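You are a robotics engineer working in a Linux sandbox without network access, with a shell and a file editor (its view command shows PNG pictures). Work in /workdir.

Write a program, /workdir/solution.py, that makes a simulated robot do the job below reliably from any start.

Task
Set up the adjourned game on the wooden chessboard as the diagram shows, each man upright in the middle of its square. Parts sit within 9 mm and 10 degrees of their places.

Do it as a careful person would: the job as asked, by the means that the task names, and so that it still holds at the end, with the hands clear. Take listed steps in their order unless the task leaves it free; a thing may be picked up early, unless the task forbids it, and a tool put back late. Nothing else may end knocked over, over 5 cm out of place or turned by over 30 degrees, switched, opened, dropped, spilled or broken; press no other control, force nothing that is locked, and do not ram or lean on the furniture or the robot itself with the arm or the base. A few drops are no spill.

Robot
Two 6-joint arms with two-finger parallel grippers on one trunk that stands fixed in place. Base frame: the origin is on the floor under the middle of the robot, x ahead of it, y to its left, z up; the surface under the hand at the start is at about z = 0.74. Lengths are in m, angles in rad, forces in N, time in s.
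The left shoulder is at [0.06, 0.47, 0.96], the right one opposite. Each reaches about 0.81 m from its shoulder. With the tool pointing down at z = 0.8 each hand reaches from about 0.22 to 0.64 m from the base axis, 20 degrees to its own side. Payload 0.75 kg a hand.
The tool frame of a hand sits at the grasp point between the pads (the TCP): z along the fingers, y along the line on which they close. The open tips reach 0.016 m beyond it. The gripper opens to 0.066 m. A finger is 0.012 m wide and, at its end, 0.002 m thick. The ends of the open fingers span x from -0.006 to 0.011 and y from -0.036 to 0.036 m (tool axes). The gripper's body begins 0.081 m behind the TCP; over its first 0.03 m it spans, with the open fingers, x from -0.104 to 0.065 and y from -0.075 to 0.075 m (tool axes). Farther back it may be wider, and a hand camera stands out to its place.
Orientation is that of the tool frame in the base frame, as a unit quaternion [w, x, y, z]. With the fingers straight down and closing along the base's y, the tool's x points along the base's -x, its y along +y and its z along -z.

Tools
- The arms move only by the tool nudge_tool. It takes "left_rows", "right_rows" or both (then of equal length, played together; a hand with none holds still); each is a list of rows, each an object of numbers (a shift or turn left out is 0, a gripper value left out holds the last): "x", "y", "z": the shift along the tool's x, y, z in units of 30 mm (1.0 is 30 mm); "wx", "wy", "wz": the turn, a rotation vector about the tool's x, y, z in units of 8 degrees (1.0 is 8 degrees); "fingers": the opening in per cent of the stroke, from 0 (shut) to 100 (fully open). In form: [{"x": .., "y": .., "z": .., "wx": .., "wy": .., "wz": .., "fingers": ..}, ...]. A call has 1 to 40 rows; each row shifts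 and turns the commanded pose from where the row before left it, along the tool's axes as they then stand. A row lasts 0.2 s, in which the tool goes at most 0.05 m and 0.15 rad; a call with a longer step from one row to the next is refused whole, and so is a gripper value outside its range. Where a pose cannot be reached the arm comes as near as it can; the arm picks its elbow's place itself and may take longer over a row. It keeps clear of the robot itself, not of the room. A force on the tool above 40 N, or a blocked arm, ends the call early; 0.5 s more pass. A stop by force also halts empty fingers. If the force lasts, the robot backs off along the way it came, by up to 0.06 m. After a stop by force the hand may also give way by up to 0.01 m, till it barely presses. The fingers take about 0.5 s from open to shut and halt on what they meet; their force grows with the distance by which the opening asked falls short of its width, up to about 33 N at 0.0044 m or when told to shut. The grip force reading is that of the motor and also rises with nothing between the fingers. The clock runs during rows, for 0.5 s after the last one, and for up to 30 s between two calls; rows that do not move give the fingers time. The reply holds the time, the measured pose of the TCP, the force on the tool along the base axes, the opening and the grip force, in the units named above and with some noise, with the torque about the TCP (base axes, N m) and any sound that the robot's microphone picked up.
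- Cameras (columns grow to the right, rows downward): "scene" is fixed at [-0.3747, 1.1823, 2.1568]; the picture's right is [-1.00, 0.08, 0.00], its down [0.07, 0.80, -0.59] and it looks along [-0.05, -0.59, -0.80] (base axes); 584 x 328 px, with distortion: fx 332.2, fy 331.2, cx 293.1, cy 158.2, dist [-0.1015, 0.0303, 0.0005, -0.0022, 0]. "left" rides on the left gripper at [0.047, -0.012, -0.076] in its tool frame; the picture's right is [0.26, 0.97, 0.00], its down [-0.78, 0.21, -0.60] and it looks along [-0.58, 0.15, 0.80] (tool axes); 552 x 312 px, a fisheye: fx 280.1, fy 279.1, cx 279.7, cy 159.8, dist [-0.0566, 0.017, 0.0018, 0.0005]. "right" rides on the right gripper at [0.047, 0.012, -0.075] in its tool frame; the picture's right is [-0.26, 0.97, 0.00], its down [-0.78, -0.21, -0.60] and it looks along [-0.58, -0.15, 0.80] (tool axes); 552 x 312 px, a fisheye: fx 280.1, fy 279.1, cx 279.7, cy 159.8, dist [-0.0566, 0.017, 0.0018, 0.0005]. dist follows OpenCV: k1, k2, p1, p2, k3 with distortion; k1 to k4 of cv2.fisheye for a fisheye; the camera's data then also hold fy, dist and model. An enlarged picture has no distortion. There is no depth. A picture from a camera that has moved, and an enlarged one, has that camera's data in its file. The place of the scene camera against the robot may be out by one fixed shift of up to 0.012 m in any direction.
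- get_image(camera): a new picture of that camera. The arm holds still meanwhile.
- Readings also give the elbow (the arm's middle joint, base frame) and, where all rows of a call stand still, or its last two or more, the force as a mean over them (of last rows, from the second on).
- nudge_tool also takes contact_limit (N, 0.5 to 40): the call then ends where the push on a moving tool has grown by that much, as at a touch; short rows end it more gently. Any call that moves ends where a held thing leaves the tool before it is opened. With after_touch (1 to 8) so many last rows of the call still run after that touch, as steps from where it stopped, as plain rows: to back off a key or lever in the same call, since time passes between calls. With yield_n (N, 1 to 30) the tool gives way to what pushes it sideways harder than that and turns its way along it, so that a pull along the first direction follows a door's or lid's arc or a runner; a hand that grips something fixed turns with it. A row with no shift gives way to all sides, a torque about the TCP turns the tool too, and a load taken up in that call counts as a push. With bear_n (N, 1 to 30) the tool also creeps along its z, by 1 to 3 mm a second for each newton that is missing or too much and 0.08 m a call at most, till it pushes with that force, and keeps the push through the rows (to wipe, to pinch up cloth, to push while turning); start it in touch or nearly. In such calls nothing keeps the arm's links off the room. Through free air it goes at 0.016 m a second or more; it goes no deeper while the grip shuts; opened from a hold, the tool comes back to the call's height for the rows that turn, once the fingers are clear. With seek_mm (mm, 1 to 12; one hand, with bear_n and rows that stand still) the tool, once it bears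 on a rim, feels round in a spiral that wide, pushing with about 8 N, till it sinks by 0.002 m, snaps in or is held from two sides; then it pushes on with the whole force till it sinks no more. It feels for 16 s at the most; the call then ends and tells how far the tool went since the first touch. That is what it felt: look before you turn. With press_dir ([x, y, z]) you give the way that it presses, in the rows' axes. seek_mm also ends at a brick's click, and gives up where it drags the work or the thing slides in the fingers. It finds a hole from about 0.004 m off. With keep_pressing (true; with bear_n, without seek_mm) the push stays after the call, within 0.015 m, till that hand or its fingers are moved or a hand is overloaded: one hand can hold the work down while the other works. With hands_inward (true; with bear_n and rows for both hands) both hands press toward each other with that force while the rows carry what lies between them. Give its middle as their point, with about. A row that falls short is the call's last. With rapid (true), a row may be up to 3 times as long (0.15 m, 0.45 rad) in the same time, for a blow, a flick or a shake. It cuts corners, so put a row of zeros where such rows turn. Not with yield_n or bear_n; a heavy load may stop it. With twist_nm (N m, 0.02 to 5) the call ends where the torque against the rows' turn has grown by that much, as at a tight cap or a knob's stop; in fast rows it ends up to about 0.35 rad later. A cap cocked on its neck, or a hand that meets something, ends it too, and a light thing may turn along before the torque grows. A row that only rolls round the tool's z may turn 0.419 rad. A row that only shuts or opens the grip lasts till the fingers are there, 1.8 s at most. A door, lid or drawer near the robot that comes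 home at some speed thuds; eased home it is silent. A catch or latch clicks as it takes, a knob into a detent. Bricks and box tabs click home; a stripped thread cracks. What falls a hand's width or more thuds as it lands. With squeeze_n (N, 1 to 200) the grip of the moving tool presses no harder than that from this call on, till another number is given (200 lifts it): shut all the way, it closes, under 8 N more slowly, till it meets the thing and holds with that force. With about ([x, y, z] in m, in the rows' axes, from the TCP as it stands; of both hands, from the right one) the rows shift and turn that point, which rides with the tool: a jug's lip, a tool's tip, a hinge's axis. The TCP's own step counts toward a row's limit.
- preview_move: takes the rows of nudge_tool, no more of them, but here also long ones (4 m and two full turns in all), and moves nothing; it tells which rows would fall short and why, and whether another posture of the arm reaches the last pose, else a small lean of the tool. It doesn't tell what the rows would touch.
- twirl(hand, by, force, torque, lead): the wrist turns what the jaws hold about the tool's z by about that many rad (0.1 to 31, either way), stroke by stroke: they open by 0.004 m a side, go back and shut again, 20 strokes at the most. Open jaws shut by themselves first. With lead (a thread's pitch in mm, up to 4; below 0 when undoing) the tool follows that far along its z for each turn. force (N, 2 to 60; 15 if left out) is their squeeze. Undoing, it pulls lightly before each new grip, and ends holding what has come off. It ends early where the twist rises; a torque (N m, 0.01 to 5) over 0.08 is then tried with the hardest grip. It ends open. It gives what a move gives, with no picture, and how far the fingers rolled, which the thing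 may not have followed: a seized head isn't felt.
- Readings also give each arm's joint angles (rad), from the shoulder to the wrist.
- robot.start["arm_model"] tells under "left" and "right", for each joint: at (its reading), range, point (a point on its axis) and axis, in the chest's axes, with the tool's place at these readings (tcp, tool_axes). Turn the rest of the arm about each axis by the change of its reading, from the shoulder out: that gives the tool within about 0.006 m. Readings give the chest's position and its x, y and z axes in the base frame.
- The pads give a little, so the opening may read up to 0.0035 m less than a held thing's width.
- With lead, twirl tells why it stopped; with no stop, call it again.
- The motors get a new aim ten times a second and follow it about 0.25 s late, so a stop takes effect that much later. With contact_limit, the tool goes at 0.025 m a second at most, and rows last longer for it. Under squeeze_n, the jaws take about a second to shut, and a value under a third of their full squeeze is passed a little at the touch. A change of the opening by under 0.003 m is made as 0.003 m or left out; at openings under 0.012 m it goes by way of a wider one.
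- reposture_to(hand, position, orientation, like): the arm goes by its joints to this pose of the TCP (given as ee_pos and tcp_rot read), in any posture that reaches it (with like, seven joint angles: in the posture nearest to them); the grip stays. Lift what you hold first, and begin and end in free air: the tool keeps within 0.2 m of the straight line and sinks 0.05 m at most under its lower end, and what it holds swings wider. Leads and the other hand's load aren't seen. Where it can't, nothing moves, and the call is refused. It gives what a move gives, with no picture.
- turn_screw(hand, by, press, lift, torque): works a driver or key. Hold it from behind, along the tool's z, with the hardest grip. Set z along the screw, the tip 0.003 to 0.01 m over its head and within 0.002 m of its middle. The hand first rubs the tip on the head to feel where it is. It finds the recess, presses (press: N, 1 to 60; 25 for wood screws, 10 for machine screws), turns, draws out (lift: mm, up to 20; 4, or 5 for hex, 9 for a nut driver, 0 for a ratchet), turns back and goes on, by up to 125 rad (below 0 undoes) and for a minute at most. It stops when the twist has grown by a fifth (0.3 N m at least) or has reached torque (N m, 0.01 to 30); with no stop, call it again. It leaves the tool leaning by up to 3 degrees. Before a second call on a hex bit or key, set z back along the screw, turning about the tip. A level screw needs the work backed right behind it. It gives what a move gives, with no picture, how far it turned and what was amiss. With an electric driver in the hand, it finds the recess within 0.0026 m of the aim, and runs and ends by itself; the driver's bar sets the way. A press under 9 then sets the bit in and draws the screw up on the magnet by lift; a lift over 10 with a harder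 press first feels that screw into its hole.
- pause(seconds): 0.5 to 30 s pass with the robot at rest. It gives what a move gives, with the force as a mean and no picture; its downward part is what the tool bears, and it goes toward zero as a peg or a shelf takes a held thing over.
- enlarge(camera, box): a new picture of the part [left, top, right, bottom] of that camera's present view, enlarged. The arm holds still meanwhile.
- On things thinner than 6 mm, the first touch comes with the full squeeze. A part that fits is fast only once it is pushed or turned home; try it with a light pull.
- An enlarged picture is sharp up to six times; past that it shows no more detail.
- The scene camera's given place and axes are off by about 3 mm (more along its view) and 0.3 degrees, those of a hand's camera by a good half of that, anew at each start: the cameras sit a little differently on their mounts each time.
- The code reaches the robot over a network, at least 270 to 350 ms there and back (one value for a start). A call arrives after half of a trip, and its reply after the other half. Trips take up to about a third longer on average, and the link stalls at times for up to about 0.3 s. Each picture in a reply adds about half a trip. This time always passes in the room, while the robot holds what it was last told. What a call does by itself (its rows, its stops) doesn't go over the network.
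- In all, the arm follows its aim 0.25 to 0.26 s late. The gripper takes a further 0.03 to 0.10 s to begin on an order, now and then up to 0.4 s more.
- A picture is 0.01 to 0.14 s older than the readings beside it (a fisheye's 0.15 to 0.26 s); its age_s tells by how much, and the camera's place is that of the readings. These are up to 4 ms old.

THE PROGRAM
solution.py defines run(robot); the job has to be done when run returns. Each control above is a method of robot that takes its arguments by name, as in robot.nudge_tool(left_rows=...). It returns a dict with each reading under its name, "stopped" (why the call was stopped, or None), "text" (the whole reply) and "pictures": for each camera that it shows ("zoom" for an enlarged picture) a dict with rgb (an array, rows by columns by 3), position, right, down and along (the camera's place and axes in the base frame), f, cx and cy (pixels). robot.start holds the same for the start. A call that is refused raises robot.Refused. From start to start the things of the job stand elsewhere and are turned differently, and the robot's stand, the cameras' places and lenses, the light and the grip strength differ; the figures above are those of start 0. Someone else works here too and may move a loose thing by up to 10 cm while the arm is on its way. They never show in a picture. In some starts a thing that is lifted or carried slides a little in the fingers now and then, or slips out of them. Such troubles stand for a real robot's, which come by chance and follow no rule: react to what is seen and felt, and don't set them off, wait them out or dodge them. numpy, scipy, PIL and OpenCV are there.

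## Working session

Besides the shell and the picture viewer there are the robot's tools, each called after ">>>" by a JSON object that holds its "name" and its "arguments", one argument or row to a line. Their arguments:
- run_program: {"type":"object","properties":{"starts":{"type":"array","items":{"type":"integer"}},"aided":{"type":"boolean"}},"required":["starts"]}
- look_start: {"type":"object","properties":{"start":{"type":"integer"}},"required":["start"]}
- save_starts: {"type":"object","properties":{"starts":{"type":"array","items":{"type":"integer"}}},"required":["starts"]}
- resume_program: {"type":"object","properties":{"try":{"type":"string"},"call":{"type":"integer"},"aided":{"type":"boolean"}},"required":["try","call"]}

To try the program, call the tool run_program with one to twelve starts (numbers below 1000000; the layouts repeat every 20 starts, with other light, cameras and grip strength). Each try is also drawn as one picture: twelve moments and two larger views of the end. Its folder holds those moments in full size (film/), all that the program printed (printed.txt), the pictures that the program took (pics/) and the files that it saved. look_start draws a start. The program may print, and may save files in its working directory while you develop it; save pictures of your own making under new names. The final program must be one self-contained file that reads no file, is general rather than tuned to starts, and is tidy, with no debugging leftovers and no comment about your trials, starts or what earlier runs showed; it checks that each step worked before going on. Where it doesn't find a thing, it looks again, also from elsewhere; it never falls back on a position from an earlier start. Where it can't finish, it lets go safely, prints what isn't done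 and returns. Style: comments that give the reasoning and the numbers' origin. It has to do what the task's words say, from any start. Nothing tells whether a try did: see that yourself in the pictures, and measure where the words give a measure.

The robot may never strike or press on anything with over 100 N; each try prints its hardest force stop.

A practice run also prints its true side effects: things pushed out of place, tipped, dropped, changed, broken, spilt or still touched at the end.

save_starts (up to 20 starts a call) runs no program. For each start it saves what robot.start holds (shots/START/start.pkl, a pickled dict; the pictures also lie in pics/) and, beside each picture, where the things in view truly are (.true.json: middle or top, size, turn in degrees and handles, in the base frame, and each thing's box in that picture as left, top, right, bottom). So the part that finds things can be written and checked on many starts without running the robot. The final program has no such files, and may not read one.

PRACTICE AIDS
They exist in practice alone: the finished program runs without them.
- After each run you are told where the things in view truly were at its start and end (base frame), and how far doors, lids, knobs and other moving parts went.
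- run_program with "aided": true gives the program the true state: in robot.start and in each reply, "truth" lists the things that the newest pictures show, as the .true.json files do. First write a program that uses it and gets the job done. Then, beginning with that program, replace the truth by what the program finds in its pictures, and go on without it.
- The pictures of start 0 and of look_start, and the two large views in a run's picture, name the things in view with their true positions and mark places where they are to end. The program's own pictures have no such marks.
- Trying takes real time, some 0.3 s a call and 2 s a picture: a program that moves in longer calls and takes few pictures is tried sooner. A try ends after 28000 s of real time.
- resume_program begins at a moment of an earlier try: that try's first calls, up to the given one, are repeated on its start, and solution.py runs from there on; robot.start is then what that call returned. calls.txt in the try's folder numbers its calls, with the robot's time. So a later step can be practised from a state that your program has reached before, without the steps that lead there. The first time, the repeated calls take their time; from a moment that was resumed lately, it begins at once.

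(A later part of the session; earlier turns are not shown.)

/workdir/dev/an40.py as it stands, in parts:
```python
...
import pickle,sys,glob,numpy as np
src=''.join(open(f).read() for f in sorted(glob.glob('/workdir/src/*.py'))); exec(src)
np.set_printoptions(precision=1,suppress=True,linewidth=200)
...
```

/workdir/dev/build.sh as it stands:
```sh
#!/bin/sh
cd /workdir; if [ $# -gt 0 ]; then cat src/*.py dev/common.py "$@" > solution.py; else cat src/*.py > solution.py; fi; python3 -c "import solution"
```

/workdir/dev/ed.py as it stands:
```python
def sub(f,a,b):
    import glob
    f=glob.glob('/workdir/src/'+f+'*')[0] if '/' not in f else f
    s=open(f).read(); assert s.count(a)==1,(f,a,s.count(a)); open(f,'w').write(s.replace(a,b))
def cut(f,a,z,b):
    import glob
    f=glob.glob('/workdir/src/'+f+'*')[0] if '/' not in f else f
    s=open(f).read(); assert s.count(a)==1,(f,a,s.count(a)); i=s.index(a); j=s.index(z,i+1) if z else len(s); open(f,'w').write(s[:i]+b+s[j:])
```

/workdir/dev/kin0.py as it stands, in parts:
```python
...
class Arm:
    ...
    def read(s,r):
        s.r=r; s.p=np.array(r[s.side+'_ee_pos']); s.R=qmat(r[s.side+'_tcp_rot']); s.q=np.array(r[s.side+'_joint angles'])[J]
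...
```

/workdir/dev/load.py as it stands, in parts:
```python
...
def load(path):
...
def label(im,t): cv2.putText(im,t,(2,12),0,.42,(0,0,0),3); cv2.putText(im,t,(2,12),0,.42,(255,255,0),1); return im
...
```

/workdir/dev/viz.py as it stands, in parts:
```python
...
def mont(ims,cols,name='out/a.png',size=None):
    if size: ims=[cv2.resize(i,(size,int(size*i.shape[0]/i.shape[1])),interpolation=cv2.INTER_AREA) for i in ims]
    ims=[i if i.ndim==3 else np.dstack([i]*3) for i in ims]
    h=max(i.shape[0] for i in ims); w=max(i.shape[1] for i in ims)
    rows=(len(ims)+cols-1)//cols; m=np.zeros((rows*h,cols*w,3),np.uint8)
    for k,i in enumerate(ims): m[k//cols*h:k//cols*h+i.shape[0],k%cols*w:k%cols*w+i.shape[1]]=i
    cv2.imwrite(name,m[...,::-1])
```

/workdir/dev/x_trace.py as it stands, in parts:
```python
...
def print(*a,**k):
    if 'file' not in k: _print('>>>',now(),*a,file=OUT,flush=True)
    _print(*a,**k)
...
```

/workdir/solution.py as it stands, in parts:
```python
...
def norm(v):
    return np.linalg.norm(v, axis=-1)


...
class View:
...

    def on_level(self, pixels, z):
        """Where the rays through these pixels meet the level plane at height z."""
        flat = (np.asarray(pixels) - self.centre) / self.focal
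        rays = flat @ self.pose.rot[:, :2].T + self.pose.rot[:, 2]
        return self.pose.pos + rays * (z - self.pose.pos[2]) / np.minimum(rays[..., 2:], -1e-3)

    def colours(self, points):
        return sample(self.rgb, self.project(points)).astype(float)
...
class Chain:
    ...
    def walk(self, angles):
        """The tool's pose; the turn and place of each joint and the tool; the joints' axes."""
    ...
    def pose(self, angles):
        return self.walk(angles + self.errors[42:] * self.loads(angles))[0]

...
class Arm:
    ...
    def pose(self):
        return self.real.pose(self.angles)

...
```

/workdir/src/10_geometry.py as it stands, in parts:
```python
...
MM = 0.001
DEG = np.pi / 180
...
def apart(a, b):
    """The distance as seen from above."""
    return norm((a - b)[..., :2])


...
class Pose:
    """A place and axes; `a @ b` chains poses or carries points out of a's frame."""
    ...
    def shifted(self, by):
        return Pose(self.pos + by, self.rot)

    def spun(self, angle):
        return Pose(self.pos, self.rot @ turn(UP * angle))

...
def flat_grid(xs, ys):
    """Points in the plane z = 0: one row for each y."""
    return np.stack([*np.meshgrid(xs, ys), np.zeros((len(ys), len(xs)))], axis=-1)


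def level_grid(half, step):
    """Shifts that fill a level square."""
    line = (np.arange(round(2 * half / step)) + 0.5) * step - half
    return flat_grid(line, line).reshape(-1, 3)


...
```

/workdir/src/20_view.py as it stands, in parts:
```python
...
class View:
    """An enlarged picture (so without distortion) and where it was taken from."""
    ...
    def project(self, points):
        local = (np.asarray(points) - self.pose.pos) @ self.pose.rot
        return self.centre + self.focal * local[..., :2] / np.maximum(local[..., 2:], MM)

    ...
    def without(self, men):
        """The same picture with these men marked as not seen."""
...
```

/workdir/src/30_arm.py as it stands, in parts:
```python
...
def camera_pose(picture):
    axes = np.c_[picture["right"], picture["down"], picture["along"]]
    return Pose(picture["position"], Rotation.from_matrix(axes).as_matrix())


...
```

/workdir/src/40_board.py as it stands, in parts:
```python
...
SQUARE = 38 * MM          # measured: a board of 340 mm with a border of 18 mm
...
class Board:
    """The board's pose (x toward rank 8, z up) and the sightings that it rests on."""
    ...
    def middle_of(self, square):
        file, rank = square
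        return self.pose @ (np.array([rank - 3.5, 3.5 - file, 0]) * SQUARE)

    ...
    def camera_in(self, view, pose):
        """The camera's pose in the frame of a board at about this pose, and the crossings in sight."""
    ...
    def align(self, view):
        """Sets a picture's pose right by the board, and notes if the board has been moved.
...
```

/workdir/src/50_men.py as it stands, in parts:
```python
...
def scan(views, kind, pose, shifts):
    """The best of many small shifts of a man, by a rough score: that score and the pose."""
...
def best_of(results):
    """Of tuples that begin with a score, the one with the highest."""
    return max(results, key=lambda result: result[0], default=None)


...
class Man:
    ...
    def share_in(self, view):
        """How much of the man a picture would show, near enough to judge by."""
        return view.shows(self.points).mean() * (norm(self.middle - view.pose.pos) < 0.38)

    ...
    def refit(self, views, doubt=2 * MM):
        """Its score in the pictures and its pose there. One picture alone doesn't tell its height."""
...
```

```bash
cd /workdir && pgrep -fa mc_plan; dev/build.sh && wc -l solution.py && awk 'length>110' solution.py | wc -l; grep -n -i "open(\|pickle\|truth\|debug\|TEST\|trial\|import " solution.py; grep -n "print(" solution.py; python3 - <<'EOF'
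import ast,collections,re
s=open('/workdir/solution.py').read(); t=ast.parse(s)
uses=collections.Counter()
for n in ast.walk(t):
    if isinstance(n,ast.Name) and isinstance(n.ctx,ast.Load): uses[n.id]+=1
    if isinstance(n,ast.Attribute) and isinstance(n.ctx,ast.Load): uses[n.attr]+=1
defs=set()
for n in ast.walk(t):
    if isinstance(n,(ast.FunctionDef,ast.ClassDef)): defs.add(n.name)
    if isinstance(n,ast.Name) and isinstance(n.ctx,ast.Store): defs.add(n.id)
    if isinstance(n,ast.Attribute) and isinstance(n.ctx,ast.Store): defs.add(n.attr)
print('unused:',sorted(d for d in defs if not uses[d]))
EOF
sed -n '/^class Move/,/def bring_over/p' solution.py; md5sum solution.py; free -m
```

```text
1888 solution.py
0
14:import collections
15:import copy
16:import itertools
18:import cv2
19:import numpy as np
20:from scipy import ndimage, optimize
21:from scipy.spatial.transform import Rotation
1529:                    print(f"{trouble}; looking from elsewhere")
1781:                print(trouble)
1844:            print(f"{trouble}; looking again")
1866:                print(trouble)
1875:                print(f"Not done: taking the hand away, as {trouble}" if last_try else trouble)
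1878:                print(f"Not done: the {Man(letter, None)} is not on {name_of(square)}")
1887:        print(f"Not done: setting up the game, as {trouble}")
unused: ['_', '__init__', '__matmul__', '__str__', 'on_level', 'run']
class Move:
    """Carries out a plan, checking each step in a picture."""

    def __init__(self, plan, table, pilot):
        self.plan, self.table, self.pilot = plan, table, pilot
        self.arm, self.man, self.kind = plan.arm, plan.man, plan.man.kind
        self.held = None    # the man's pose in the tool's frame, while the hand has him

    def look(self, at):
        return self.table.board.align(self.arm.look(at, width=0.9))

    def locate(self, doubt):
        """Checks in a new picture that the man is about where he should be, and notes just where."""
        view = self.look(self.man.middle)
        score, pose = self.man.refit([view.without(self.table.others(self.man))], doubt)
        if score < SEEN - 0.04:    # less will do where he is expected
            self.table.phantoms.append(self.man.middle)
            raise Trouble(f"the {self.man} is not seen at {self.man.pose.pos.round(3)}")
        self.man.pose = pose
        return view

    def see_in_hand(self):
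        """Notes how the man sits in the fingers now, as he may have slid."""
        view, hand = self.look(self.arm.pose @ self.held @ self.kind.middle), self.arm.pose
        pose, (x, y, z) = hand @ self.held, hand.rot.T
        axis = pose.rot[:, 2]
        turns = [2 * DEG * np.cross(y, axis), 6 * DEG * y] + [10 * DEG * axis] * (not self.kind.is_round)
        freedom = freedom_of(pose, hand @ PAD, [2 * MM * x, MM * y, 2 * MM * z], turns)
        score, seen = fit([view], self.kind, pose, freedom, reach=3 * MM)
        if score < SEEN + 0.08:    # he may have swung far about the pads, or slid down to their ends
            starts = [(swing(hand @ PAD, y * angle * DEG) @ pose).shifted(-UP * slid * MM)
                      for angle in range(-90, 91, 10) for slid in (0, 4, 8)]
            score, seen = best_of(fit([view], self.kind, start, freedom, reach=3 * MM) for start in starts)
        if score > SEEN:
            self.held = hand.inverse() @ seen
        return view.without([Man(self.man.letter, hand @ self.held)])

    def pick_up(self):
        arm, man, grip = self.arm, self.man, self.plan.grip
        self.pilot.park(arm.other)
        self.pilot.travel(arm, backed_off(man.pose @ grip))
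        arm.set_fingers(self.plan.opening)
        self.table.check_room(self.locate(doubt=4 * MM), man.pose @ grip @ PAD)
        arm.settle(man.pose @ grip)
        self.locate(doubt=2 * MM)
        arm.settle(man.pose @ grip, within=1.8 * MM)
        arm.set_fingers(0, squeeze_n=15)    # a hundred times a man's weight
        # The pads give, so the opening reads up to 3.5 mm less than the man's width.
        if abs(arm.opening + 1 * MM - width_in(self.kind, grip)) > 4 * MM:
            self.table.phantoms.append(man.middle)
            raise Trouble(f"the fingers shut to {arm.opening / MM:.0f} mm, which doesn't fit the {man}")
        self.held = arm.pose.inverse() @ man.pose
        self.held.pos[1] -= (self.held @ grip @ PAD)[1]    # the fingers have centred him
        self.table.men.remove(man)

    def resting(self, goal):
        """The hand's pose that rests the man at his goal; if he has swung, it rights him where it can."""
        planned = goal @ self.plan.grip
        axis = (planned @ self.held).rot[:, 2]
        righting = unit(np.cross(axis, goal.rot[:, 2])) * np.arccos(min(axis @ goal.rot[:, 2], 1))
        for share in (1, 0.7, 0.4, 0):
            rot = turn(share * righting) @ planned.rot @ self.held.rot
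            on_rim = 0 if is_lying(goal) else self.kind.radius * norm(rot[:2, 2])
            hand = Pose(goal.pos + UP * on_rim, rot) @ self.held.inverse()
            if ((1 - share) * norm(righting) < 15 * DEG and self.table.gap(hand, self.plan.opening) > MM
                    and all(self.arm.reaches(pose, bend=0.2) for pose in (hand, backed_off(hand)))):
                return hand
        raise Trouble(f"the {self.man} has turned too far in the fingers")

    def bring_over(self, goal):
ef66e5f394290d48571abccc5e414058  solution.py
               total        used        free      shared  buff/cache   available
Mem:            3984         387        3422          13         420        3597
Swap:              0           0           0
```

```bash
cd /workdir && grep -n "optimize\|on_level" src/*.py; cat > /tmp/e.py <<'EOF'
import glob
exec(open('/workdir/dev/ed.py').read())
text=''.join(open(f).read() for f in glob.glob('/workdir/src/*.py'))
if 'optimize.' not in text and 'ndimage, optimize' in text:
    sub('10','from scipy import ndimage, optimize','from scipy import ndimage')
if 'def on_level' in text:
    sub('20','''    def on_level(self, pixels, z):
        """Where the rays through these pixels meet the level plane at height z."""
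        flat = (np.asarray(pixels) - self.centre) / self.focal
        rays = flat @ self.pose.rot[:, :2].T + self.pose.rot[:, 2]
        return self.pose.pos + rays * (z - self.pose.pos[2]) / np.minimum(rays[..., 2:], -1e-3)

''','')
EOF
python3 /tmp/e.py && dev/build.sh && wc -l solution.py && grep -c "optimize\|on_level" solution.py; md5sum solution.py; cp solution.py dev/final_candidate.py
```

```text
src/10_geometry.py:20:from scipy import ndimage, optimize
src/20_view.py:71:    def on_level(self, pixels, z):
1882 solution.py
0
a0766843cc4c4ab24be40d663404c533  solution.py
```

>>> {"name": "run_program", "arguments": {
  "starts": [31210,52711,7312,90413,15514,64815,23116,48617,77318,36905]
}}

```text
start 31210: the program ran to its end; ended at 1040 s after 482 calls; force stops 0; side effects: none; picture: runs/027_start31210/film.png
truly, at the start (base frame, m): wooden chessboard middle [0.535, -0.056, 0.746], turned -88.0 degrees; white wooden king middle [0.455, 0.184, 0.778], turned -102.0 degrees; white wooden queen middle [0.498, 0.246, 0.774], turned 120.0 degrees; white wooden rook middle [0.443, 0.234, 0.765], turned -69.0 degrees; white wooden bishop middle [0.56, 0.247, 0.77], turned -137.0 degrees; white wooden knight middle [0.563, 0.197, 0.767], turned 44.0 degrees; white wooden pawn middle [0.51, 0.189, 0.762], turned 122.0 degrees; white wooden pawn middle [0.619, 0.201, 0.762], turned -134.0 degrees; white wooden pawn middle [0.61, 0.252, 0.762], turned -151.0 degrees; black wooden king middle [0.462, -0.398, 0.778], turned -170.0 degrees; black wooden queen middle [0.571, -0.386, 0.774], turned 21.0 degrees; black wooden rook middle [0.623, -0.327, 0.765], turned -121.0 degrees; black wooden bishop middle [0.513, -0.339, 0.77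], turned -127.0 degrees; black wooden knight middle [0.563, -0.337, 0.767], turned 94.0 degrees; black wooden pawn middle [0.514, -0.397, 0.762], turned -84.0 degrees; black wooden pawn middle [0.624, -0.381, 0.762], turned -146.0 degrees
truly, at the end (base frame, m): wooden chessboard middle [0.535, -0.056, 0.746], turned -88.0 degrees; white wooden king middle [0.406, -0.157, 0.786], turned -132.0 degrees; white wooden queen middle [0.516, -0.039, 0.782], turned 150.0 degrees; white wooden rook middle [0.403, -0.079, 0.773], turned -130.0 degrees; white wooden bishop middle [0.475, 0.037, 0.778], turned -152.0 degrees; white wooden knight middle [0.558, -0.15, 0.775], turned 0.0 degrees; white wooden pawn middle [0.511, 0.078, 0.77], turned 107.0 degrees; white wooden pawn middle [0.482, -0.19, 0.77], turned -179.0 degrees; white wooden pawn middle [0.444, -0.116, 0.77], turned 164.0 degrees; black wooden king middle [0.67, -0.147, 0.786], turned -94.0 degrees; black wooden queen middle [0.627, 0.003, 0.782], turned 21.0 degrees; black wooden rook middle [0.668, -0.109, 0.773], turned -61.0 degrees; black wooden bishop middle [0.628, 0.041, 0.778], turned -95.0 degrees; black wooden knight middle [0.628, -0.034, 0.775], turned 45.0 degrees; black wooden pawn middle [0.593, -0.148, 0.77], turned -22.0 degrees; black wooden pawn middle [0.631, -0.11, 0.77], turned -100.0 degrees

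start 52711: the program ran to its end; ended at 901 s after 428 calls; force stops 0; side effects: none; picture: runs/027_start52711/film.png
truly, at the start (base frame, m): wooden chessboard middle [0.451, -0.005, 0.746], turned -91.0 degrees; white wooden king middle [0.38, 0.273, 0.778], turned -114.0 degrees; white wooden queen middle [0.435, 0.325, 0.774], turned 108.0 degrees; white wooden rook middle [0.378, 0.325, 0.765], turned -81.0 degrees; white wooden bishop middle [0.496, 0.313, 0.77], turned -149.0 degrees; white wooden knight middle [0.488, 0.263, 0.767], turned 32.0 degrees; white wooden pawn middle [0.434, 0.266, 0.762], turned 110.0 degrees; white wooden pawn middle [0.544, 0.256, 0.762], turned -146.0 degrees; white wooden pawn middle [0.546, 0.307, 0.762], turned -163.0 degrees; black wooden king middle [0.406, -0.292, 0.778], turned -176.0 degrees; black wooden queen middle [0.515, -0.292, 0.774], turned 15.0 degrees; black wooden rook middle [0.574, -0.24, 0.765], turned -127.0 degrees; black wooden bishop middle [0.463, -0.24, 0.77], turned -133.0 degrees; black wooden knight middle [0.513, -0.243, 0.767], turned 88.0 degrees; black wooden pawn middle [0.458, -0.297, 0.762], turned -90.0 degrees; black wooden pawn middle [0.569, -0.293, 0.762], turned -152.0 degrees
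truly, at the end (base frame, m): wooden chessboard middle [0.451, -0.005, 0.746], turned -91.0 degrees; white wooden king middle [0.316, -0.097, 0.786], turned -99.0 degrees; white wooden queen middle [0.433, 0.015, 0.782], turned 92.0 degrees; white wooden rook middle [0.317, -0.02, 0.773], turned -96.0 degrees; white wooden bishop middle [0.397, 0.091, 0.778], turned -179.0 degrees; white wooden knight middle [0.47, -0.099, 0.775], turned 0.0 degrees; white wooden pawn middle [0.391, -0.136, 0.77], turned 138.0 degrees; white wooden pawn middle [0.355, -0.06, 0.77], turned -165.0 degrees; white wooden pawn middle [0.435, 0.13, 0.77], turned 167.0 degrees; black wooden king middle [0.582, -0.103, 0.786], turned -102.0 degrees; black wooden queen middle [0.547, 0.047, 0.782], turned 14.0 degrees; black wooden rook middle [0.582, -0.065, 0.773], turned -127.0 degrees; black wooden bishop middle [0.548, 0.088, 0.778], turned -118.0 degrees; black wooden knight middle [0.547, 0.011, 0.775], turned 60.0 degrees; black wooden pawn middle [0.507, -0.101, 0.77], turned -45.0 degrees; black wooden pawn middle [0.513, 0.126, 0.77], turned -91.0 degrees

start 7312: the program ran to its end; ended at 997 s after 444 calls; force stops 0; side effects: none; picture: runs/027_start7312/film.png
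truly, at the start (base frame, m): wooden chessboard middle [0.437, -0.057, 0.746], turned -87.0 degrees; white wooden king middle [0.355, 0.182, 0.778], turned -102.0 degrees; white wooden queen middle [0.399, 0.244, 0.774], turned 119.0 degrees; white wooden rook middle [0.343, 0.233, 0.765], turned -69.0 degrees; white wooden bishop middle [0.461, 0.245, 0.77], turned -138.0 degrees; white wooden knight middle [0.463, 0.194, 0.767], turned 43.0 degrees; white wooden pawn middle [0.41, 0.187, 0.762], turned 121.0 degrees; white wooden pawn middle [0.519, 0.198, 0.762], turned -134.0 degrees; white wooden pawn middle [0.511, 0.249, 0.762], turned -152.0 degrees; black wooden king middle [0.379, -0.388, 0.778], turned -175.0 degrees; black wooden queen middle [0.488, -0.386, 0.774], turned 16.0 degrees; black wooden rook middle [0.545, -0.332, 0.765], turned -126.0 degrees; black wooden bishop middle [0.435, -0.334, 0.77], turned -132.0 degrees; black wooden knight middle [0.485, -0.337, 0.767], turned 89.0 degrees; black wooden pawn middle [0.431, -0.392, 0.762], turned -89.0 degrees; black wooden pawn middle [0.542, -0.386, 0.762], turned -151.0 degrees
truly, at the end (base frame, m): wooden chessboard middle [0.437, -0.057, 0.746], turned -87.0 degrees; white wooden king middle [0.312, -0.159, 0.786], turned -177.0 degrees; white wooden queen middle [0.417, -0.038, 0.782], turned 59.0 degrees; white wooden rook middle [0.306, -0.082, 0.773], turned -58.0 degrees; white wooden bishop middle [0.375, 0.037, 0.778], turned -167.0 degrees; white wooden knight middle [0.462, -0.15, 0.775], turned 16.0 degrees; white wooden pawn middle [0.387, -0.193, 0.77], turned 91.0 degrees; white wooden pawn middle [0.347, -0.12, 0.77], turned -179.0 degrees; white wooden pawn middle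 [0.413, 0.075, 0.77], turned -168.0 degrees; black wooden king middle [0.576, -0.145, 0.786], turned -168.0 degrees; black wooden queen middle [0.527, 0.005, 0.782], turned 91.0 degrees; black wooden rook middle [0.572, -0.107, 0.773], turned -126.0 degrees; black wooden bishop middle [0.526, 0.044, 0.778], turned -102.0 degrees; black wooden knight middle [0.532, -0.031, 0.775], turned 61.0 degrees; black wooden pawn middle [0.499, -0.149, 0.77], turned -44.0 degrees; black wooden pawn middle [0.534, -0.108, 0.77], turned -136.0 degrees
the black knight is not seen at [ 0.487 -0.348  0.746]; looking again

start 90413: the program ran to its end; ended at 934 s after 447 calls; force stops 0; side effects: none; picture: runs/027_start90413/film.png
truly, at the start (base frame, m): wooden chessboard middle [0.436, -0.023, 0.746], turned -90.0 degrees; white wooden king middle [0.353, 0.234, 0.778], turned -108.0 degrees; white wooden queen middle [0.403, 0.291, 0.774], turned 114.0 degrees; white wooden rook middle [0.346, 0.286, 0.765], turned -75.0 degrees; white wooden bishop middle [0.464, 0.286, 0.77], turned -143.0 degrees; white wooden knight middle [0.462, 0.235, 0.767], turned 37.0 degrees; white wooden pawn middle [0.408, 0.233, 0.762], turned 116.0 degrees; white wooden pawn middle [0.518, 0.234, 0.762], turned -140.0 degrees; white wooden pawn middle [0.515, 0.285, 0.762], turned -157.0 degrees; black wooden king middle [0.379, -0.301, 0.778], turned -175.0 degrees; black wooden queen middle [0.487, -0.3, 0.774], turned 16.0 degrees; black wooden rook middle [0.545, -0.246, 0.765], turned -126.0 degrees; black wooden bishop middle [0.435, -0.248, 0.77], turned -132.0 degrees; black wooden knight middle [0.484, -0.251, 0.767], turned 88.0 degrees; black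 wooden pawn middle [0.43, -0.305, 0.762], turned -89.0 degrees; black wooden pawn middle [0.541, -0.3, 0.762], turned -151.0 degrees
truly, at the end (base frame, m): wooden chessboard middle [0.436, -0.023, 0.746], turned -90.0 degrees; white wooden king middle [0.305, -0.121, 0.786], turned -91.0 degrees; white wooden queen middle [0.418, -0.004, 0.782], turned 84.0 degrees; white wooden rook middle [0.304, -0.042, 0.773], turned -90.0 degrees; white wooden bishop middle [0.379, 0.073, 0.778], turned -158.0 degrees; white wooden knight middle [0.456, -0.117, 0.775], turned 0.0 degrees; white wooden pawn middle [0.38, -0.156, 0.77], turned 87.0 degrees; white wooden pawn middle [0.343, -0.081, 0.77], turned -152.0 degrees; white wooden pawn middle [0.418, 0.11, 0.77], turned -173.0 degrees; black wooden king middle [0.571, -0.118, 0.786], turned 168.0 degrees; black wooden queen middle [0.529, 0.032, 0.782], turned 15.0 degrees; black wooden bishop middle [0.532, 0.071, 0.778], turned -118.0 degrees; black wooden knight middle [0.533, -0.004, 0.775], turned 75.0 degrees; black wooden pawn middle [0.492, 0.11, 0.77], turned -44.0 degrees; black wooden pawn middle [0.53, -0.081, 0.77], turned -166.0 degrees; black wooden pawn middle [0.493, -0.119, 0.77], turned 171.0 degrees

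start 15514: the program ran to its end; ended at 868 s after 417 calls; force stops 0; side effects: none; picture: runs/027_start15514/film.png
truly, at the start (base frame, m): wooden chessboard middle [0.422, -0.124, 0.746], turned -90.0 degrees; white wooden king middle [0.358, 0.145, 0.778], turned -111.0 degrees; white wooden queen middle [0.41, 0.199, 0.774], turned 111.0 degrees; white wooden rook middle [0.354, 0.197, 0.765], turned -78.0 degrees; white wooden bishop middle [0.472, 0.191, 0.77], turned -146.0 degrees; white wooden knight middle [0.467, 0.141, 0.767], turned 35.0 degrees; white wooden pawn middle [0.413, 0.141, 0.762], turned 113.0 degrees; white wooden pawn middle [0.523, 0.137, 0.762], turned -143.0 degrees; white wooden pawn middle [0.522, 0.188, 0.762], turned -160.0 degrees; black wooden king middle [0.371, -0.43, 0.778], turned -174.0 degrees; black wooden queen middle [0.48, -0.426, 0.774], turned 17.0 degrees; black wooden rook middle [0.537, -0.371, 0.765], turned -125.0 degrees; black wooden bishop middle [0.426, -0.375, 0.77], turned -131.0 degrees; black wooden knight middle [0.476, -0.377, 0.767], turned 90.0 degrees; black wooden pawn middle [0.423, -0.433, 0.762], turned -88.0 degrees; black wooden pawn middle [0.534, -0.425, 0.762], turned -150.0 degrees
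truly, at the end (base frame, m): wooden chessboard middle [0.422, -0.124, 0.746], turned -90.0 degrees; white wooden king middle [0.29, -0.22, 0.786], turned -81.0 degrees; white wooden queen middle [0.404, -0.107, 0.782], turned 141.0 degrees; white wooden rook middle [0.288, -0.144, 0.773], turned -61.0 degrees; white wooden bishop middle [0.364, -0.028, 0.778], turned -176.0 degrees; white wooden knight middle [0.443, -0.218, 0.775], turned 0.0 degrees; white wooden pawn middle [0.4, 0.011, 0.77], turned 81.0 degrees; white wooden pawn middle [0.365, -0.258, 0.77], turned 171.0 degrees; white wooden pawn middle [0.327, -0.181, 0.77], turned 170.0 degrees; black wooden king middle [0.554, -0.219, 0.786], turned -114.0 degrees; black wooden queen middle [0.514, -0.069, 0.782], turned 107.0 degrees; black wooden rook middle [0.554, -0.18, 0.773], turned -109.0 degrees; black wooden bishop middle [0.517, -0.028, 0.778], turned -146.0 degrees; black wooden knight middle [0.518, -0.105, 0.775], turned 91.0 degrees; black wooden pawn middle [0.517, -0.181, 0.77], turned -88.0 degrees; black wooden pawn middle [0.478, -0.219, 0.77], turned -120.0 degrees

start 64815: the program ran to its end; ended at 864 s after 406 calls; force stops 0; side effects: none; picture: runs/027_start64815/film.png
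truly, at the start (base frame, m): wooden chessboard middle [0.348, -0.07, 0.746], turned -91.0 degrees; white wooden king middle [0.288, 0.169, 0.778], turned -102.0 degrees; white wooden queen middle [0.331, 0.23, 0.774], turned 120.0 degrees; white wooden rook middle [0.276, 0.219, 0.765], turned -69.0 degrees; white wooden bishop middle [0.394, 0.232, 0.77], turned -137.0 degrees; white wooden knight middle [0.396, 0.181, 0.767], turned 43.0 degrees; white wooden pawn middle [0.343, 0.173, 0.762], turned 122.0 degrees; white wooden pawn middle [0.452, 0.186, 0.762], turned -134.0 degrees; white wooden pawn middle [0.444, 0.236, 0.762], turned -151.0 degrees; black wooden king middle [0.293, -0.364, 0.778], turned -179.0 degrees; black wooden queen middle [0.402, -0.368, 0.774], turned 12.0 degrees; black wooden rook middle [0.462, -0.318, 0.765], turned -129.0 degrees; black wooden bishop middle [0.352, -0.314, 0.77], turned -136.0 degrees; black wooden knight middle [0.401, -0.319, 0.767], turned 85.0 degrees; black wooden pawn middle [0.344, -0.37, 0.762], turned -92.0 degrees; black wooden pawn middle [0.455, -0.371, 0.762], turned -154.0 degrees
truly, at the end (base frame, m): wooden chessboard middle [0.348, -0.07, 0.746], turned -91.0 degrees; white wooden king middle [0.215, -0.161, 0.786], turned -102.0 degrees; white wooden queen middle [0.33, -0.052, 0.782], turned 104.0 degrees; white wooden rook middle [0.214, -0.087, 0.773], turned -22.0 degrees; white wooden bishop middle [0.294, 0.024, 0.778], turned -167.0 degrees; white wooden knight middle [0.365, -0.166, 0.775], turned 0.0 degrees; white wooden pawn middle [0.289, -0.203, 0.77], turned 92.0 degrees; white wooden pawn middle [0.253, -0.126, 0.77], turned -134.0 degrees; white wooden pawn middle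 [0.331, 0.064, 0.77], turned -165.0 degrees; black wooden king middle [0.479, -0.167, 0.786], turned -144.0 degrees; black wooden queen middle [0.444, -0.016, 0.782], turned 43.0 degrees; black wooden rook middle [0.48, -0.129, 0.773], turned -114.0 degrees; black wooden bishop middle [0.443, 0.021, 0.778], turned -15.0 degrees; black wooden knight middle [0.445, -0.052, 0.775], turned 90.0 degrees; black wooden pawn middle [0.409, 0.063, 0.77], turned -138.0 degrees; black wooden pawn middle [0.442, -0.128, 0.77], turned -152.0 degrees

start 23116: the program ran to its end; ended at 862 s after 399 calls; force stops 0; side effects: none; picture: runs/027_start23116/film.png
truly, at the start (base frame, m): wooden chessboard middle [0.39, -0.021, 0.746], turned -89.0 degrees; white wooden king middle [0.316, 0.25, 0.778], turned -109.0 degrees; white wooden queen middle [0.367, 0.306, 0.774], turned 112.0 degrees; white wooden rook middle [0.311, 0.301, 0.765], turned -76.0 degrees; white wooden bishop middle [0.429, 0.299, 0.77], turned -145.0 degrees; white wooden knight middle [0.425, 0.249, 0.767], turned 36.0 degrees; white wooden pawn middle [0.371, 0.248, 0.762], turned 114.0 degrees; white wooden pawn middle [0.481, 0.246, 0.762], turned -141.0 degrees; white wooden pawn middle [0.479, 0.297, 0.762], turned -159.0 degrees; black wooden king middle [0.304, -0.332, 0.778], turned -175.0 degrees; black wooden queen middle [0.413, -0.329, 0.774], turned 16.0 degrees; black wooden rook middle [0.47, -0.275, 0.765], turned -125.0 degrees; black wooden bishop middle [0.36, -0.278, 0.77], turned -132.0 degrees; black wooden knight middle [0.409, -0.28, 0.767], turned 89.0 degrees; black wooden pawn middle [0.356, -0.335, 0.762], turned -88.0 degrees; black wooden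 pawn middle [0.467, -0.329, 0.762], turned -150.0 degrees
truly, at the end (base frame, m): wooden chessboard middle [0.39, -0.021, 0.746], turned -89.0 degrees; white wooden king middle [0.258, -0.118, 0.786], turned -94.0 degrees; white wooden queen middle [0.372, -0.002, 0.782], turned 82.0 degrees; white wooden rook middle [0.257, -0.041, 0.773], turned -106.0 degrees; white wooden bishop middle [0.331, 0.074, 0.778], turned -175.0 degrees; white wooden knight middle [0.41, -0.118, 0.775], turned -45.0 degrees; white wooden pawn middle [0.335, -0.156, 0.77], turned 143.0 degrees; white wooden pawn middle [0.295, -0.08, 0.77], turned -171.0 degrees; white wooden pawn middle [0.37, 0.111, 0.77], turned -174.0 degrees; black wooden king middle [0.524, -0.116, 0.786], turned 170.0 degrees; black wooden queen middle [0.484, 0.036, 0.782], turned 121.0 degrees; black wooden rook middle [0.522, -0.078, 0.773], turned -141.0 degrees; black wooden bishop middle [0.483, 0.075, 0.778], turned -117.0 degrees; black wooden knight middle [0.485, -0.001, 0.775], turned 75.0 degrees; black wooden pawn middle [0.445, 0.113, 0.77], turned -42.0 degrees; black wooden pawn middle [0.486, -0.078, 0.77], turned -166.0 degrees

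start 48617: the program ran to its end; ended at 869 s after 391 calls; force stops 0; side effects: none; picture: runs/027_start48617/film.png
truly, at the start (base frame, m): wooden chessboard middle [0.428, -0.006, 0.746], turned -86.0 degrees; white wooden king middle [0.341, 0.247, 0.778], turned -107.0 degrees; white wooden queen middle [0.389, 0.305, 0.774], turned 115.0 degrees; white wooden rook middle [0.333, 0.298, 0.765], turned -73.0 degrees; white wooden knight middle [0.45, 0.251, 0.767], turned 39.0 degrees; white wooden pawn middle [0.396, 0.247, 0.762], turned 117.0 degrees; white wooden pawn middle [0.506, 0.251, 0.762], turned -138.0 degrees; white wooden pawn middle [0.502, 0.302, 0.762], turned -156.0 degrees; black wooden king middle [0.345, -0.318, 0.778], turned -175.0 degrees; black wooden queen middle [0.454, -0.315, 0.774], turned 16.0 degrees; black wooden rook middle [0.511, -0.26, 0.765], turned -125.0 degrees; black wooden bishop middle [0.401, -0.263, 0.77], turned -132.0 degrees; black wooden knight middle [0.45, -0.266, 0.767], turned 89.0 degrees; black wooden pawn middle [0.397, -0.321, 0.762], turned -88.0 degrees; black wooden pawn middle [0.508, -0.314, 0.762], turned -150.0 degrees; black wooden pawn middle [0.34, -0.268, 0.762], turned 171.0 degrees
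truly, at the end (base frame, m): wooden chessboard middle [0.428, -0.006, 0.746], turned -86.0 degrees; white wooden king middle [0.302, -0.11, 0.786], turned -92.0 degrees; white wooden queen middle [0.409, 0.012, 0.782], turned 85.0 degrees; white wooden rook middle [0.298, -0.034, 0.773], turned -88.0 degrees; white wooden bishop middle [0.364, 0.085, 0.778], turned -156.0 degrees; white wooden knight middle [0.455, -0.1, 0.775], turned -45.0 degrees; white wooden pawn middle [0.382, -0.144, 0.77], turned 149.0 degrees; white wooden pawn middle [0.338, -0.07, 0.77], turned -168.0 degrees; white wooden pawn middle [0.4, 0.125, 0.77], turned -171.0 degrees; black wooden king middle [0.567, -0.093, 0.786], turned -84.0 degrees; black wooden queen middle [0.518, 0.056, 0.782], turned 91.0 degrees; black wooden rook middle [0.562, -0.056, 0.773], turned -125.0 degrees; black wooden bishop middle [0.516, 0.094, 0.778], turned -102.0 degrees; black wooden knight middle [0.518, 0.019, 0.775], turned -150.0 degrees; black wooden pawn middle [0.476, 0.13, 0.77], turned -42.0 degrees; black wooden pawn middle [0.526, -0.057, 0.77], turned -121.0 degrees

start 77318: the program ran to its end; ended at 867 s after 409 calls; force stops 0; side effects: none; picture: runs/027_start77318/film.png
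truly, at the start (base frame, m): wooden chessboard middle [0.4, -0.013, 0.746], turned -87.0 degrees; white wooden king middle [0.335, 0.257, 0.778], turned -112.0 degrees; white wooden queen middle [0.388, 0.31, 0.774], turned 110.0 degrees; white wooden rook middle [0.332, 0.308, 0.765], turned -79.0 degrees; white wooden bishop middle [0.45, 0.3, 0.77], turned -147.0 degrees; white wooden knight middle [0.443, 0.25, 0.767], turned 33.0 degrees; white wooden pawn middle [0.389, 0.252, 0.762], turned 112.0 degrees; white wooden pawn middle [0.499, 0.245, 0.762], turned -144.0 degrees; white wooden pawn middle [0.5, 0.296, 0.762], turned -161.0 degrees; black wooden king middle [0.369, -0.334, 0.778], turned -173.0 degrees; black wooden queen middle [0.478, -0.328, 0.774], turned 18.0 degrees; black wooden rook middle [0.533, -0.272, 0.765], turned -124.0 degrees; black wooden bishop middle [0.423, -0.278, 0.77], turned -130.0 degrees; black wooden knight middle [0.473, -0.279, 0.767], turned 91.0 degrees; black wooden pawn middle [0.421, -0.335, 0.762], turned -87.0 degrees; black wooden pawn middle [0.531, -0.326, 0.762], turned -149.0 degrees
truly, at the end (base frame, m): wooden chessboard middle [0.4, -0.013, 0.746], turned -87.0 degrees; white wooden king middle [0.272, -0.116, 0.786], turned -95.0 degrees; white wooden queen middle [0.38, 0.006, 0.782], turned 79.0 degrees; white wooden rook middle [0.267, -0.037, 0.773], turned -109.0 degrees; white wooden bishop middle [0.337, 0.08, 0.778], turned -177.0 degrees; white wooden knight middle [0.424, -0.108, 0.775], turned -45.0 degrees; white wooden pawn middle [0.351, -0.151, 0.77], turned 124.0 degrees; white wooden pawn middle [0.307, -0.076, 0.77], turned -174.0 degrees; white wooden pawn middle [0.373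, 0.119, 0.77], turned -177.0 degrees; black wooden king middle [0.536, -0.104, 0.786], turned 172.0 degrees; black wooden queen middle [0.49, 0.047, 0.782], turned 16.0 degrees; black wooden rook middle [0.534, -0.065, 0.773], turned -109.0 degrees; black wooden bishop middle [0.49, 0.088, 0.778], turned -115.0 degrees; black wooden knight middle [0.493, 0.01, 0.775], turned 75.0 degrees; black wooden pawn middle [0.451, 0.123, 0.77], turned -28.0 degrees; black wooden pawn middle [0.462, -0.106, 0.77], turned -119.0 degrees

start 36905: the program ran to its end; ended at 859 s after 409 calls; force stops 0; side effects: none; picture: runs/027_start36905/film.png
truly, at the start (base frame, m): wooden chessboard middle [0.372, -0.105, 0.746], turned -93.0 degrees; white wooden king middle [0.294, 0.164, 0.778], turned -102.0 degrees; white wooden queen middle [0.338, 0.225, 0.774], turned 119.0 degrees; white wooden rook middle [0.282, 0.214, 0.765], turned -69.0 degrees; white wooden bishop middle [0.4, 0.226, 0.77], turned -138.0 degrees; white wooden knight middle [0.402, 0.176, 0.767], turned 43.0 degrees; white wooden pawn middle [0.349, 0.168, 0.762], turned 121.0 degrees; black wooden king middle [0.284, -0.416, 0.778], turned -178.0 degrees; black wooden queen middle [0.393, -0.42, 0.774], turned 13.0 degrees; black wooden rook middle [0.453, -0.369, 0.765], turned -129.0 degrees; black wooden bishop middle [0.342, -0.365, 0.77], turned -135.0 degrees; black wooden knight middle [0.392, -0.37, 0.767], turned 86.0 degrees; black wooden pawn middle [0.335, -0.422, 0.762], turned -92.0 degrees; black wooden pawn middle [0.446, -0.422, 0.762], turned -154.0 degrees; black wooden pawn middle [0.281, -0.367, 0.762], turned 167.0 degrees; black chessmen tray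 middle [0.366, -0.394, 0.747], turned -92.0 degrees
truly, at the end (base frame, m): wooden chessboard middle [0.372, -0.105, 0.746], turned -93.0 degrees; white wooden king middle [0.233, -0.193, 0.786], turned -72.0 degrees; white wooden queen middle [0.356, -0.085, 0.782], turned 149.0 degrees; white wooden rook middle [0.237, -0.116, 0.773], turned 172.0 degrees; white wooden bishop middle [0.322, -0.006, 0.778], turned -168.0 degrees; white wooden knight middle [0.385, -0.202, 0.775], turned 0.0 degrees; white wooden pawn middle [0.308, -0.233, 0.77], turned 91.0 degrees; white wooden pawn middle [0.274, -0.158, 0.77], turned -133.0 degrees; white wooden pawn middle [0.36, 0.029, 0.77], turned -166.0 degrees; black wooden king middle [0.498, -0.209, 0.786], turned -133.0 degrees; black wooden queen middle [0.468, -0.055, 0.782], turned 43.0 degrees; black wooden rook middle [0.502, -0.17, 0.773], turned -83.0 degrees; black wooden bishop middle [0.471, -0.016, 0.778], turned -165.0 degrees; black wooden knight middle [0.467, -0.093, 0.775], turned 90.0 degrees; black wooden pawn middle [0.46, -0.168, 0.77], turned -92.0 degrees; black wooden pawn middle [0.423, -0.205, 0.77], turned -124.0 degrees
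```

```bash
cd /workdir && cat > dev/verify27.py <<'EOF'
import numpy as np
D={
31210:"535 -56 -88|K 406 -157,Q 516 -39,R 403 -79,B 475 37,N 558 -150,P 511 78,P 482 -190,P 444 -116,k 670 -147,q 627 3,r 668 -109,b 628 41,n 628 -34,p 593 -148,p 631 -110",
52711:"451 -5 -91|K 316 -97,Q 433 15,R 317 -20,B 397 91,N 470 -99,P 391 -136,P 355 -60,P 435 130,k 582 -103,q 547 47,r 582 -65,b 548 88,n 547 11,p 507 -101,p 513 126",
7312:"437 -57 -87|K 312 -159,Q 417 -38,R 306 -82,B 375 37,N 462 -150,P 387 -193,P 347 -120,P 413 75,k 576 -145,q 527 5,r 572 -107,b 526 44,n 532 -31,p 499 -149,p 534 -108",
90413:"436 -23 -90|K 305 -121,Q 418 -4,R 304 -42,B 379 73,N 456 -117,P 380 -156,P 343 -81,P 418 110,k 571 -118,q 529 32,b 532 71,n 533 -4,p 492 110,p 530 -81,p 493 -119",
15514:"422 -124 -90|K 290 -220,Q 404 -107,R 288 -144,B 364 -28,N 443 -218,P 400 11,P 365 -258,P 327 -181,k 554 -219,q 514 -69,r 554 -180,b 517 -28,n 518 -105,p 517 -181,p 478 -219",
64815:"348 -70 -91|K 215 -161,Q 330 -52,R 214 -87,B 294 24,N 365 -166,P 289 -203,P 253 -126,P 331 64,k 479 -167,q 444 -16,r 480 -129,b 443 21,n 445 -52,p 409 63,p 442 -128",
23116:"390 -21 -89|K 258 -118,Q 372 -2,R 257 -41,B 331 74,N 410 -118,P 335 -156,P 295 -80,P 370 111,k 524 -116,q 484 36,r 522 -78,b 483 75,n 485 -1,p 445 113,p 486 -78",
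48617:"428 -6 -86|K 302 -110,Q 409 12,R 298 -34,B 364 85,N 455 -100,P 382 -144,P 338 -70,P 400 125,k 567 -93,q 518 56,r 562 -56,b 516 94,n 518 19,p 476 130,p 526 -57",
77318:"400 -13 -87|K 272 -116,Q 380 6,R 267 -37,B 337 80,N 424 -108,P 351 -151,P 307 -76,P 373 119,k 536 -104,q 490 47,r 534 -65,b 490 88,n 493 10,p 451 123,p 462 -106",
36905:"372 -105 -93|K 233 -193,Q 356 -85,R 237 -116,B 322 -6,N 385 -202,P 308 -233,P 274 -158,P 360 29,k 498 -209,q 468 -55,r 502 -170,b 471 -16,n 467 -93,p 460 -168,p 423 -205"}
POS='Kg1 Qd4 Re1 Bb3 Ng5 Pa4 Pf2 Ph3 kg8 qc7 rf8 bb7 nd7 pa6 pf7 pg6'.split()
for s,t in D.items():
    b,men=t.split('|'); x,y,a=map(float,b.split()); a=np.radians(a+90); R=np.array([[np.cos(a),-np.sin(a)],[np.sin(a),np.cos(a)]])
    sq={p:np.array([x,y])+R@[int(p[2])-4.5,3.5-(ord(p[1])-97)]*38 for p in POS}; e={}
    for m in men.split(','):
        l,*c=m.split(); c=np.array(c,float); p=min((p for p in POS if p[0]==l),key=lambda p:np.linalg.norm(sq[p]-c)); e[p]=np.linalg.norm(sq[p]-c)
    w=max(e,key=e.get); print(s,len(e),'worst %s %.1f mean %.1f'%(w,e[w],np.mean(list(e.values()))),'unlisted',set(POS)-set(e))
EOF
python3 dev/verify27.py; ls runs/027_start7312; ls runs/027_start7312/pics | tail -8; ls runs/027_start7312/pics | wc -l; cat runs/027_*/printed.txt; grep -il "left the tool\|thud" runs/027_*/calls.txt; tail -3 runs/027_start7312/calls.txt | cut -c1-200; md5sum solution.py
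```

```text
31210 15 worst pg6 2.5 mean 1.4 unlisted {'pa6'}
52711 15 worst qc7 3.3 mean 1.4 unlisted {'pf7'}
7312 15 worst Kg1 2.9 mean 1.5 unlisted {'pa6'}
90413 15 worst Kg1 3.6 mean 1.6 unlisted {'rf8'}
15514 15 worst Pa4 3.6 mean 1.5 unlisted {'pa6'}
64815 15 worst bb7 2.8 mean 1.3 unlisted {'pg6'}
23116 15 worst rf8 3.1 mean 1.4 unlisted {'pg6'}
48617 15 worst rf8 3.6 mean 1.5 unlisted {'pg6'}
77318 15 worst kg8 3.6 mean 1.7 unlisted {'pf7'}
36905 15 worst pf7 4.0 mean 1.9 unlisted {'pa6'}
calls.txt
film
film.png
pics
printed.txt
solution.py
484_zoom.json
484_zoom.png
486_zoom.json
486_zoom.png
489_zoom.json
489_zoom.png
491_zoom.json
491_zoom.png
306
the black knight is not seen at [ 0.487 -0.348  0.746]; looking again
442 961.6 s nudge_tool
443 962.0 s enlarge
444 996.5 s nudge_tool
a0766843cc4c4ab24be40d663404c533  solution.py
```

```bash
cd /workdir && cat runs/027_start7312/pics/491_zoom.json | head -c 600; echo; cat > dev/verify27b.py <<'EOF'
exec(open('/workdir/dev/verify27.py').read().split("for s,t in")[0])
exec(open('/workdir/dev/load.py').read())
import json
from PIL import Image
MISS=dict(zip(D,'pa6 pf7 pa6 rf8 pa6 pg6 pg6 pg6 pf7 pa6'.split())); ims=[]
for s,t in D.items():
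    b,listed=t.split('|'); x,y,a=map(float,b.split()); B=Board([]); B.pose=Pose([x*MM,y*MM,.753]).spun((a+90)*DEG)
    men=[Man(m.split()[0],Pose([float(m.split()[1])*MM,float(m.split()[2])*MM,.753])) for m in listed.split(',')]
    p=MISS[s]; mid=B.middle_of((ord(p[1])-97,int(p[2])-1)); man=Man(p[0],Pose(mid)); views=[]
    for f in sorted(glob.glob(f'/workdir/runs/027_start{s}/pics/*_zoom.png'))[-16:]:
        pic=json.load(open(f[:-3]+'json')); pic['rgb']=np.array(Image.open(f).convert('RGB'))
        v=View(pic,camera_pose(pic)); cam,_=B.camera_in(v,B.pose)
        if cam is None: continue
        best=[]
        for sh in flat_grid([-1,0,1],[-1,0,1]).reshape(-1,3)*SQUARE:
            v.pose=B.pose@cam.shifted(sh)
            best.append((sum(scan([v],m.kind,m.pose,level_grid(2*MM,MM))[0]-.35 for m in men if m.share_in(v)>.8),v.pose))
        sc,v.pose=best_of(best)
        if sc>.4 and man.share_in(v)>.95: views.append(B.align(v).without(men))
    score,pose=man.refit(views,4*MM); off=apart(pose.pos,mid)/MM
    print(s,p,len(views),'views, score %.2f, off %.1f mm'%(score,off),flush=True)
    v=max(views,key=man.share_in); c=v.project(man.middle); h=v.focal*.04/norm(man.middle-v.pose.pos); k=130/h
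    im=cv2.warpAffine(np.ascontiguousarray(v.rgb),np.c_[np.eye(2)*k,(h-c)*k],(260,260))
    cv2.polylines(im,[np.int32((v.project(mid+(flat_grid([-.5,.5],[-.5,.5]).reshape(4,3)[[0,1,3,2]]*SQUARE)@B.pose.rot.T)-c+h)*k)],True,(255,0,0),1)
    ims.append(label(im,f'{s} {p} {off:.1f} mm'))
mont(ims,5)
EOF
python3 dev/verify27b.py
```

```text
{"position": [0.3073, 0.0095, 0.9494], "right": [-0.217, 0.9761, -0.0086], "down": [0.4918, 0.1169, 0.8628], "along": [0.8433, 0.183, -0.5054], "f": 393.1, "cx": 323.9, "cy": 387.3, "age_s": 0.219}
31210 pa6 8 views, score 0.65, off 1.4 mm
52711 pf7 9 views, score 0.51, off 1.1 mm
7312 pa6 7 views, score 0.79, off 1.4 mm
90413 rf8 9 views, score 0.42, off 1.4 mm
15514 pa6 8 views, score 0.63, off 1.1 mm
64815 pg6 11 views, score 0.69, off 0.2 mm
23116 pg6 10 views, score 0.69, off 1.2 mm
48617 pg6 9 views, score 0.65, off 1.3 mm
77318 pf7 12 views, score 0.60, off 1.0 mm
36905 pa6 7 views, score 0.71, off 0.8 mm
```

View /workdir/out/a.png

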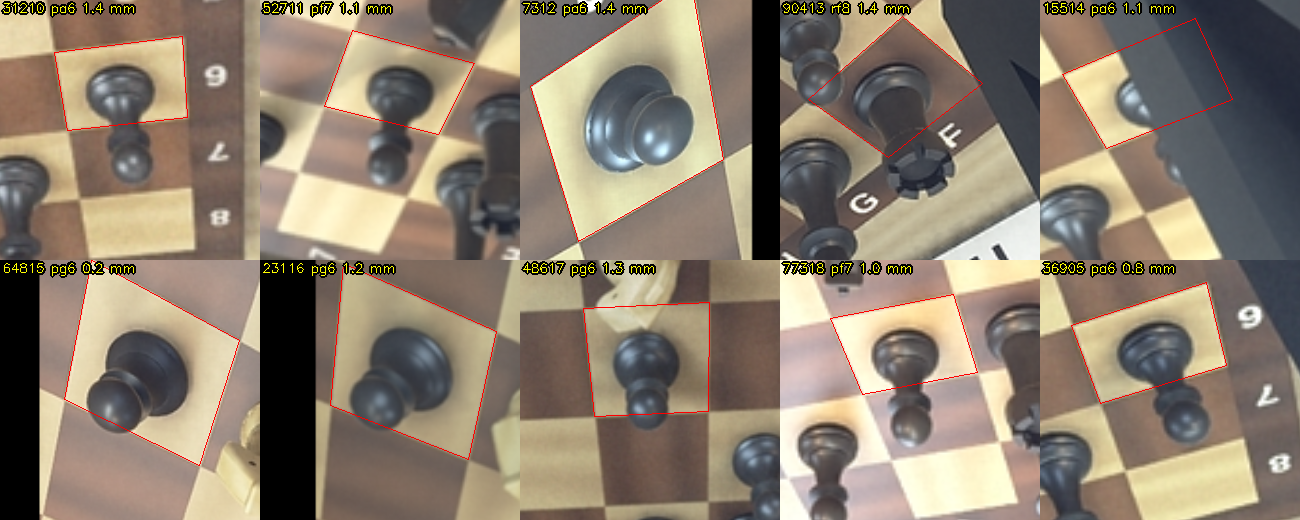

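```bash
cd /workdir && cmp solution.py runs/027_start7312/solution.py && echo "solution.py is the file that was tried"; python3 - <<'EOF'
import glob,cv2,numpy as np
ims=[]
for r in sorted(glob.glob('/workdir/runs/027_*')):
    im=cv2.resize(cv2.imread(r+'/film.png')[620:980,:640],(480,270),interpolation=cv2.INTER_AREA)
    cv2.putText(im,r.split('start')[1],(4,262),0,.6,(0,0,255),2); ims.append(im)
ims+=[ims[0]*0]*2
cv2.imwrite('/workdir/out/ends27.png',np.vstack([np.hstack(ims[i:i+3]) for i in range(0,12,3)]))
EOF
```

```text
solution.py is the file that was tried
```

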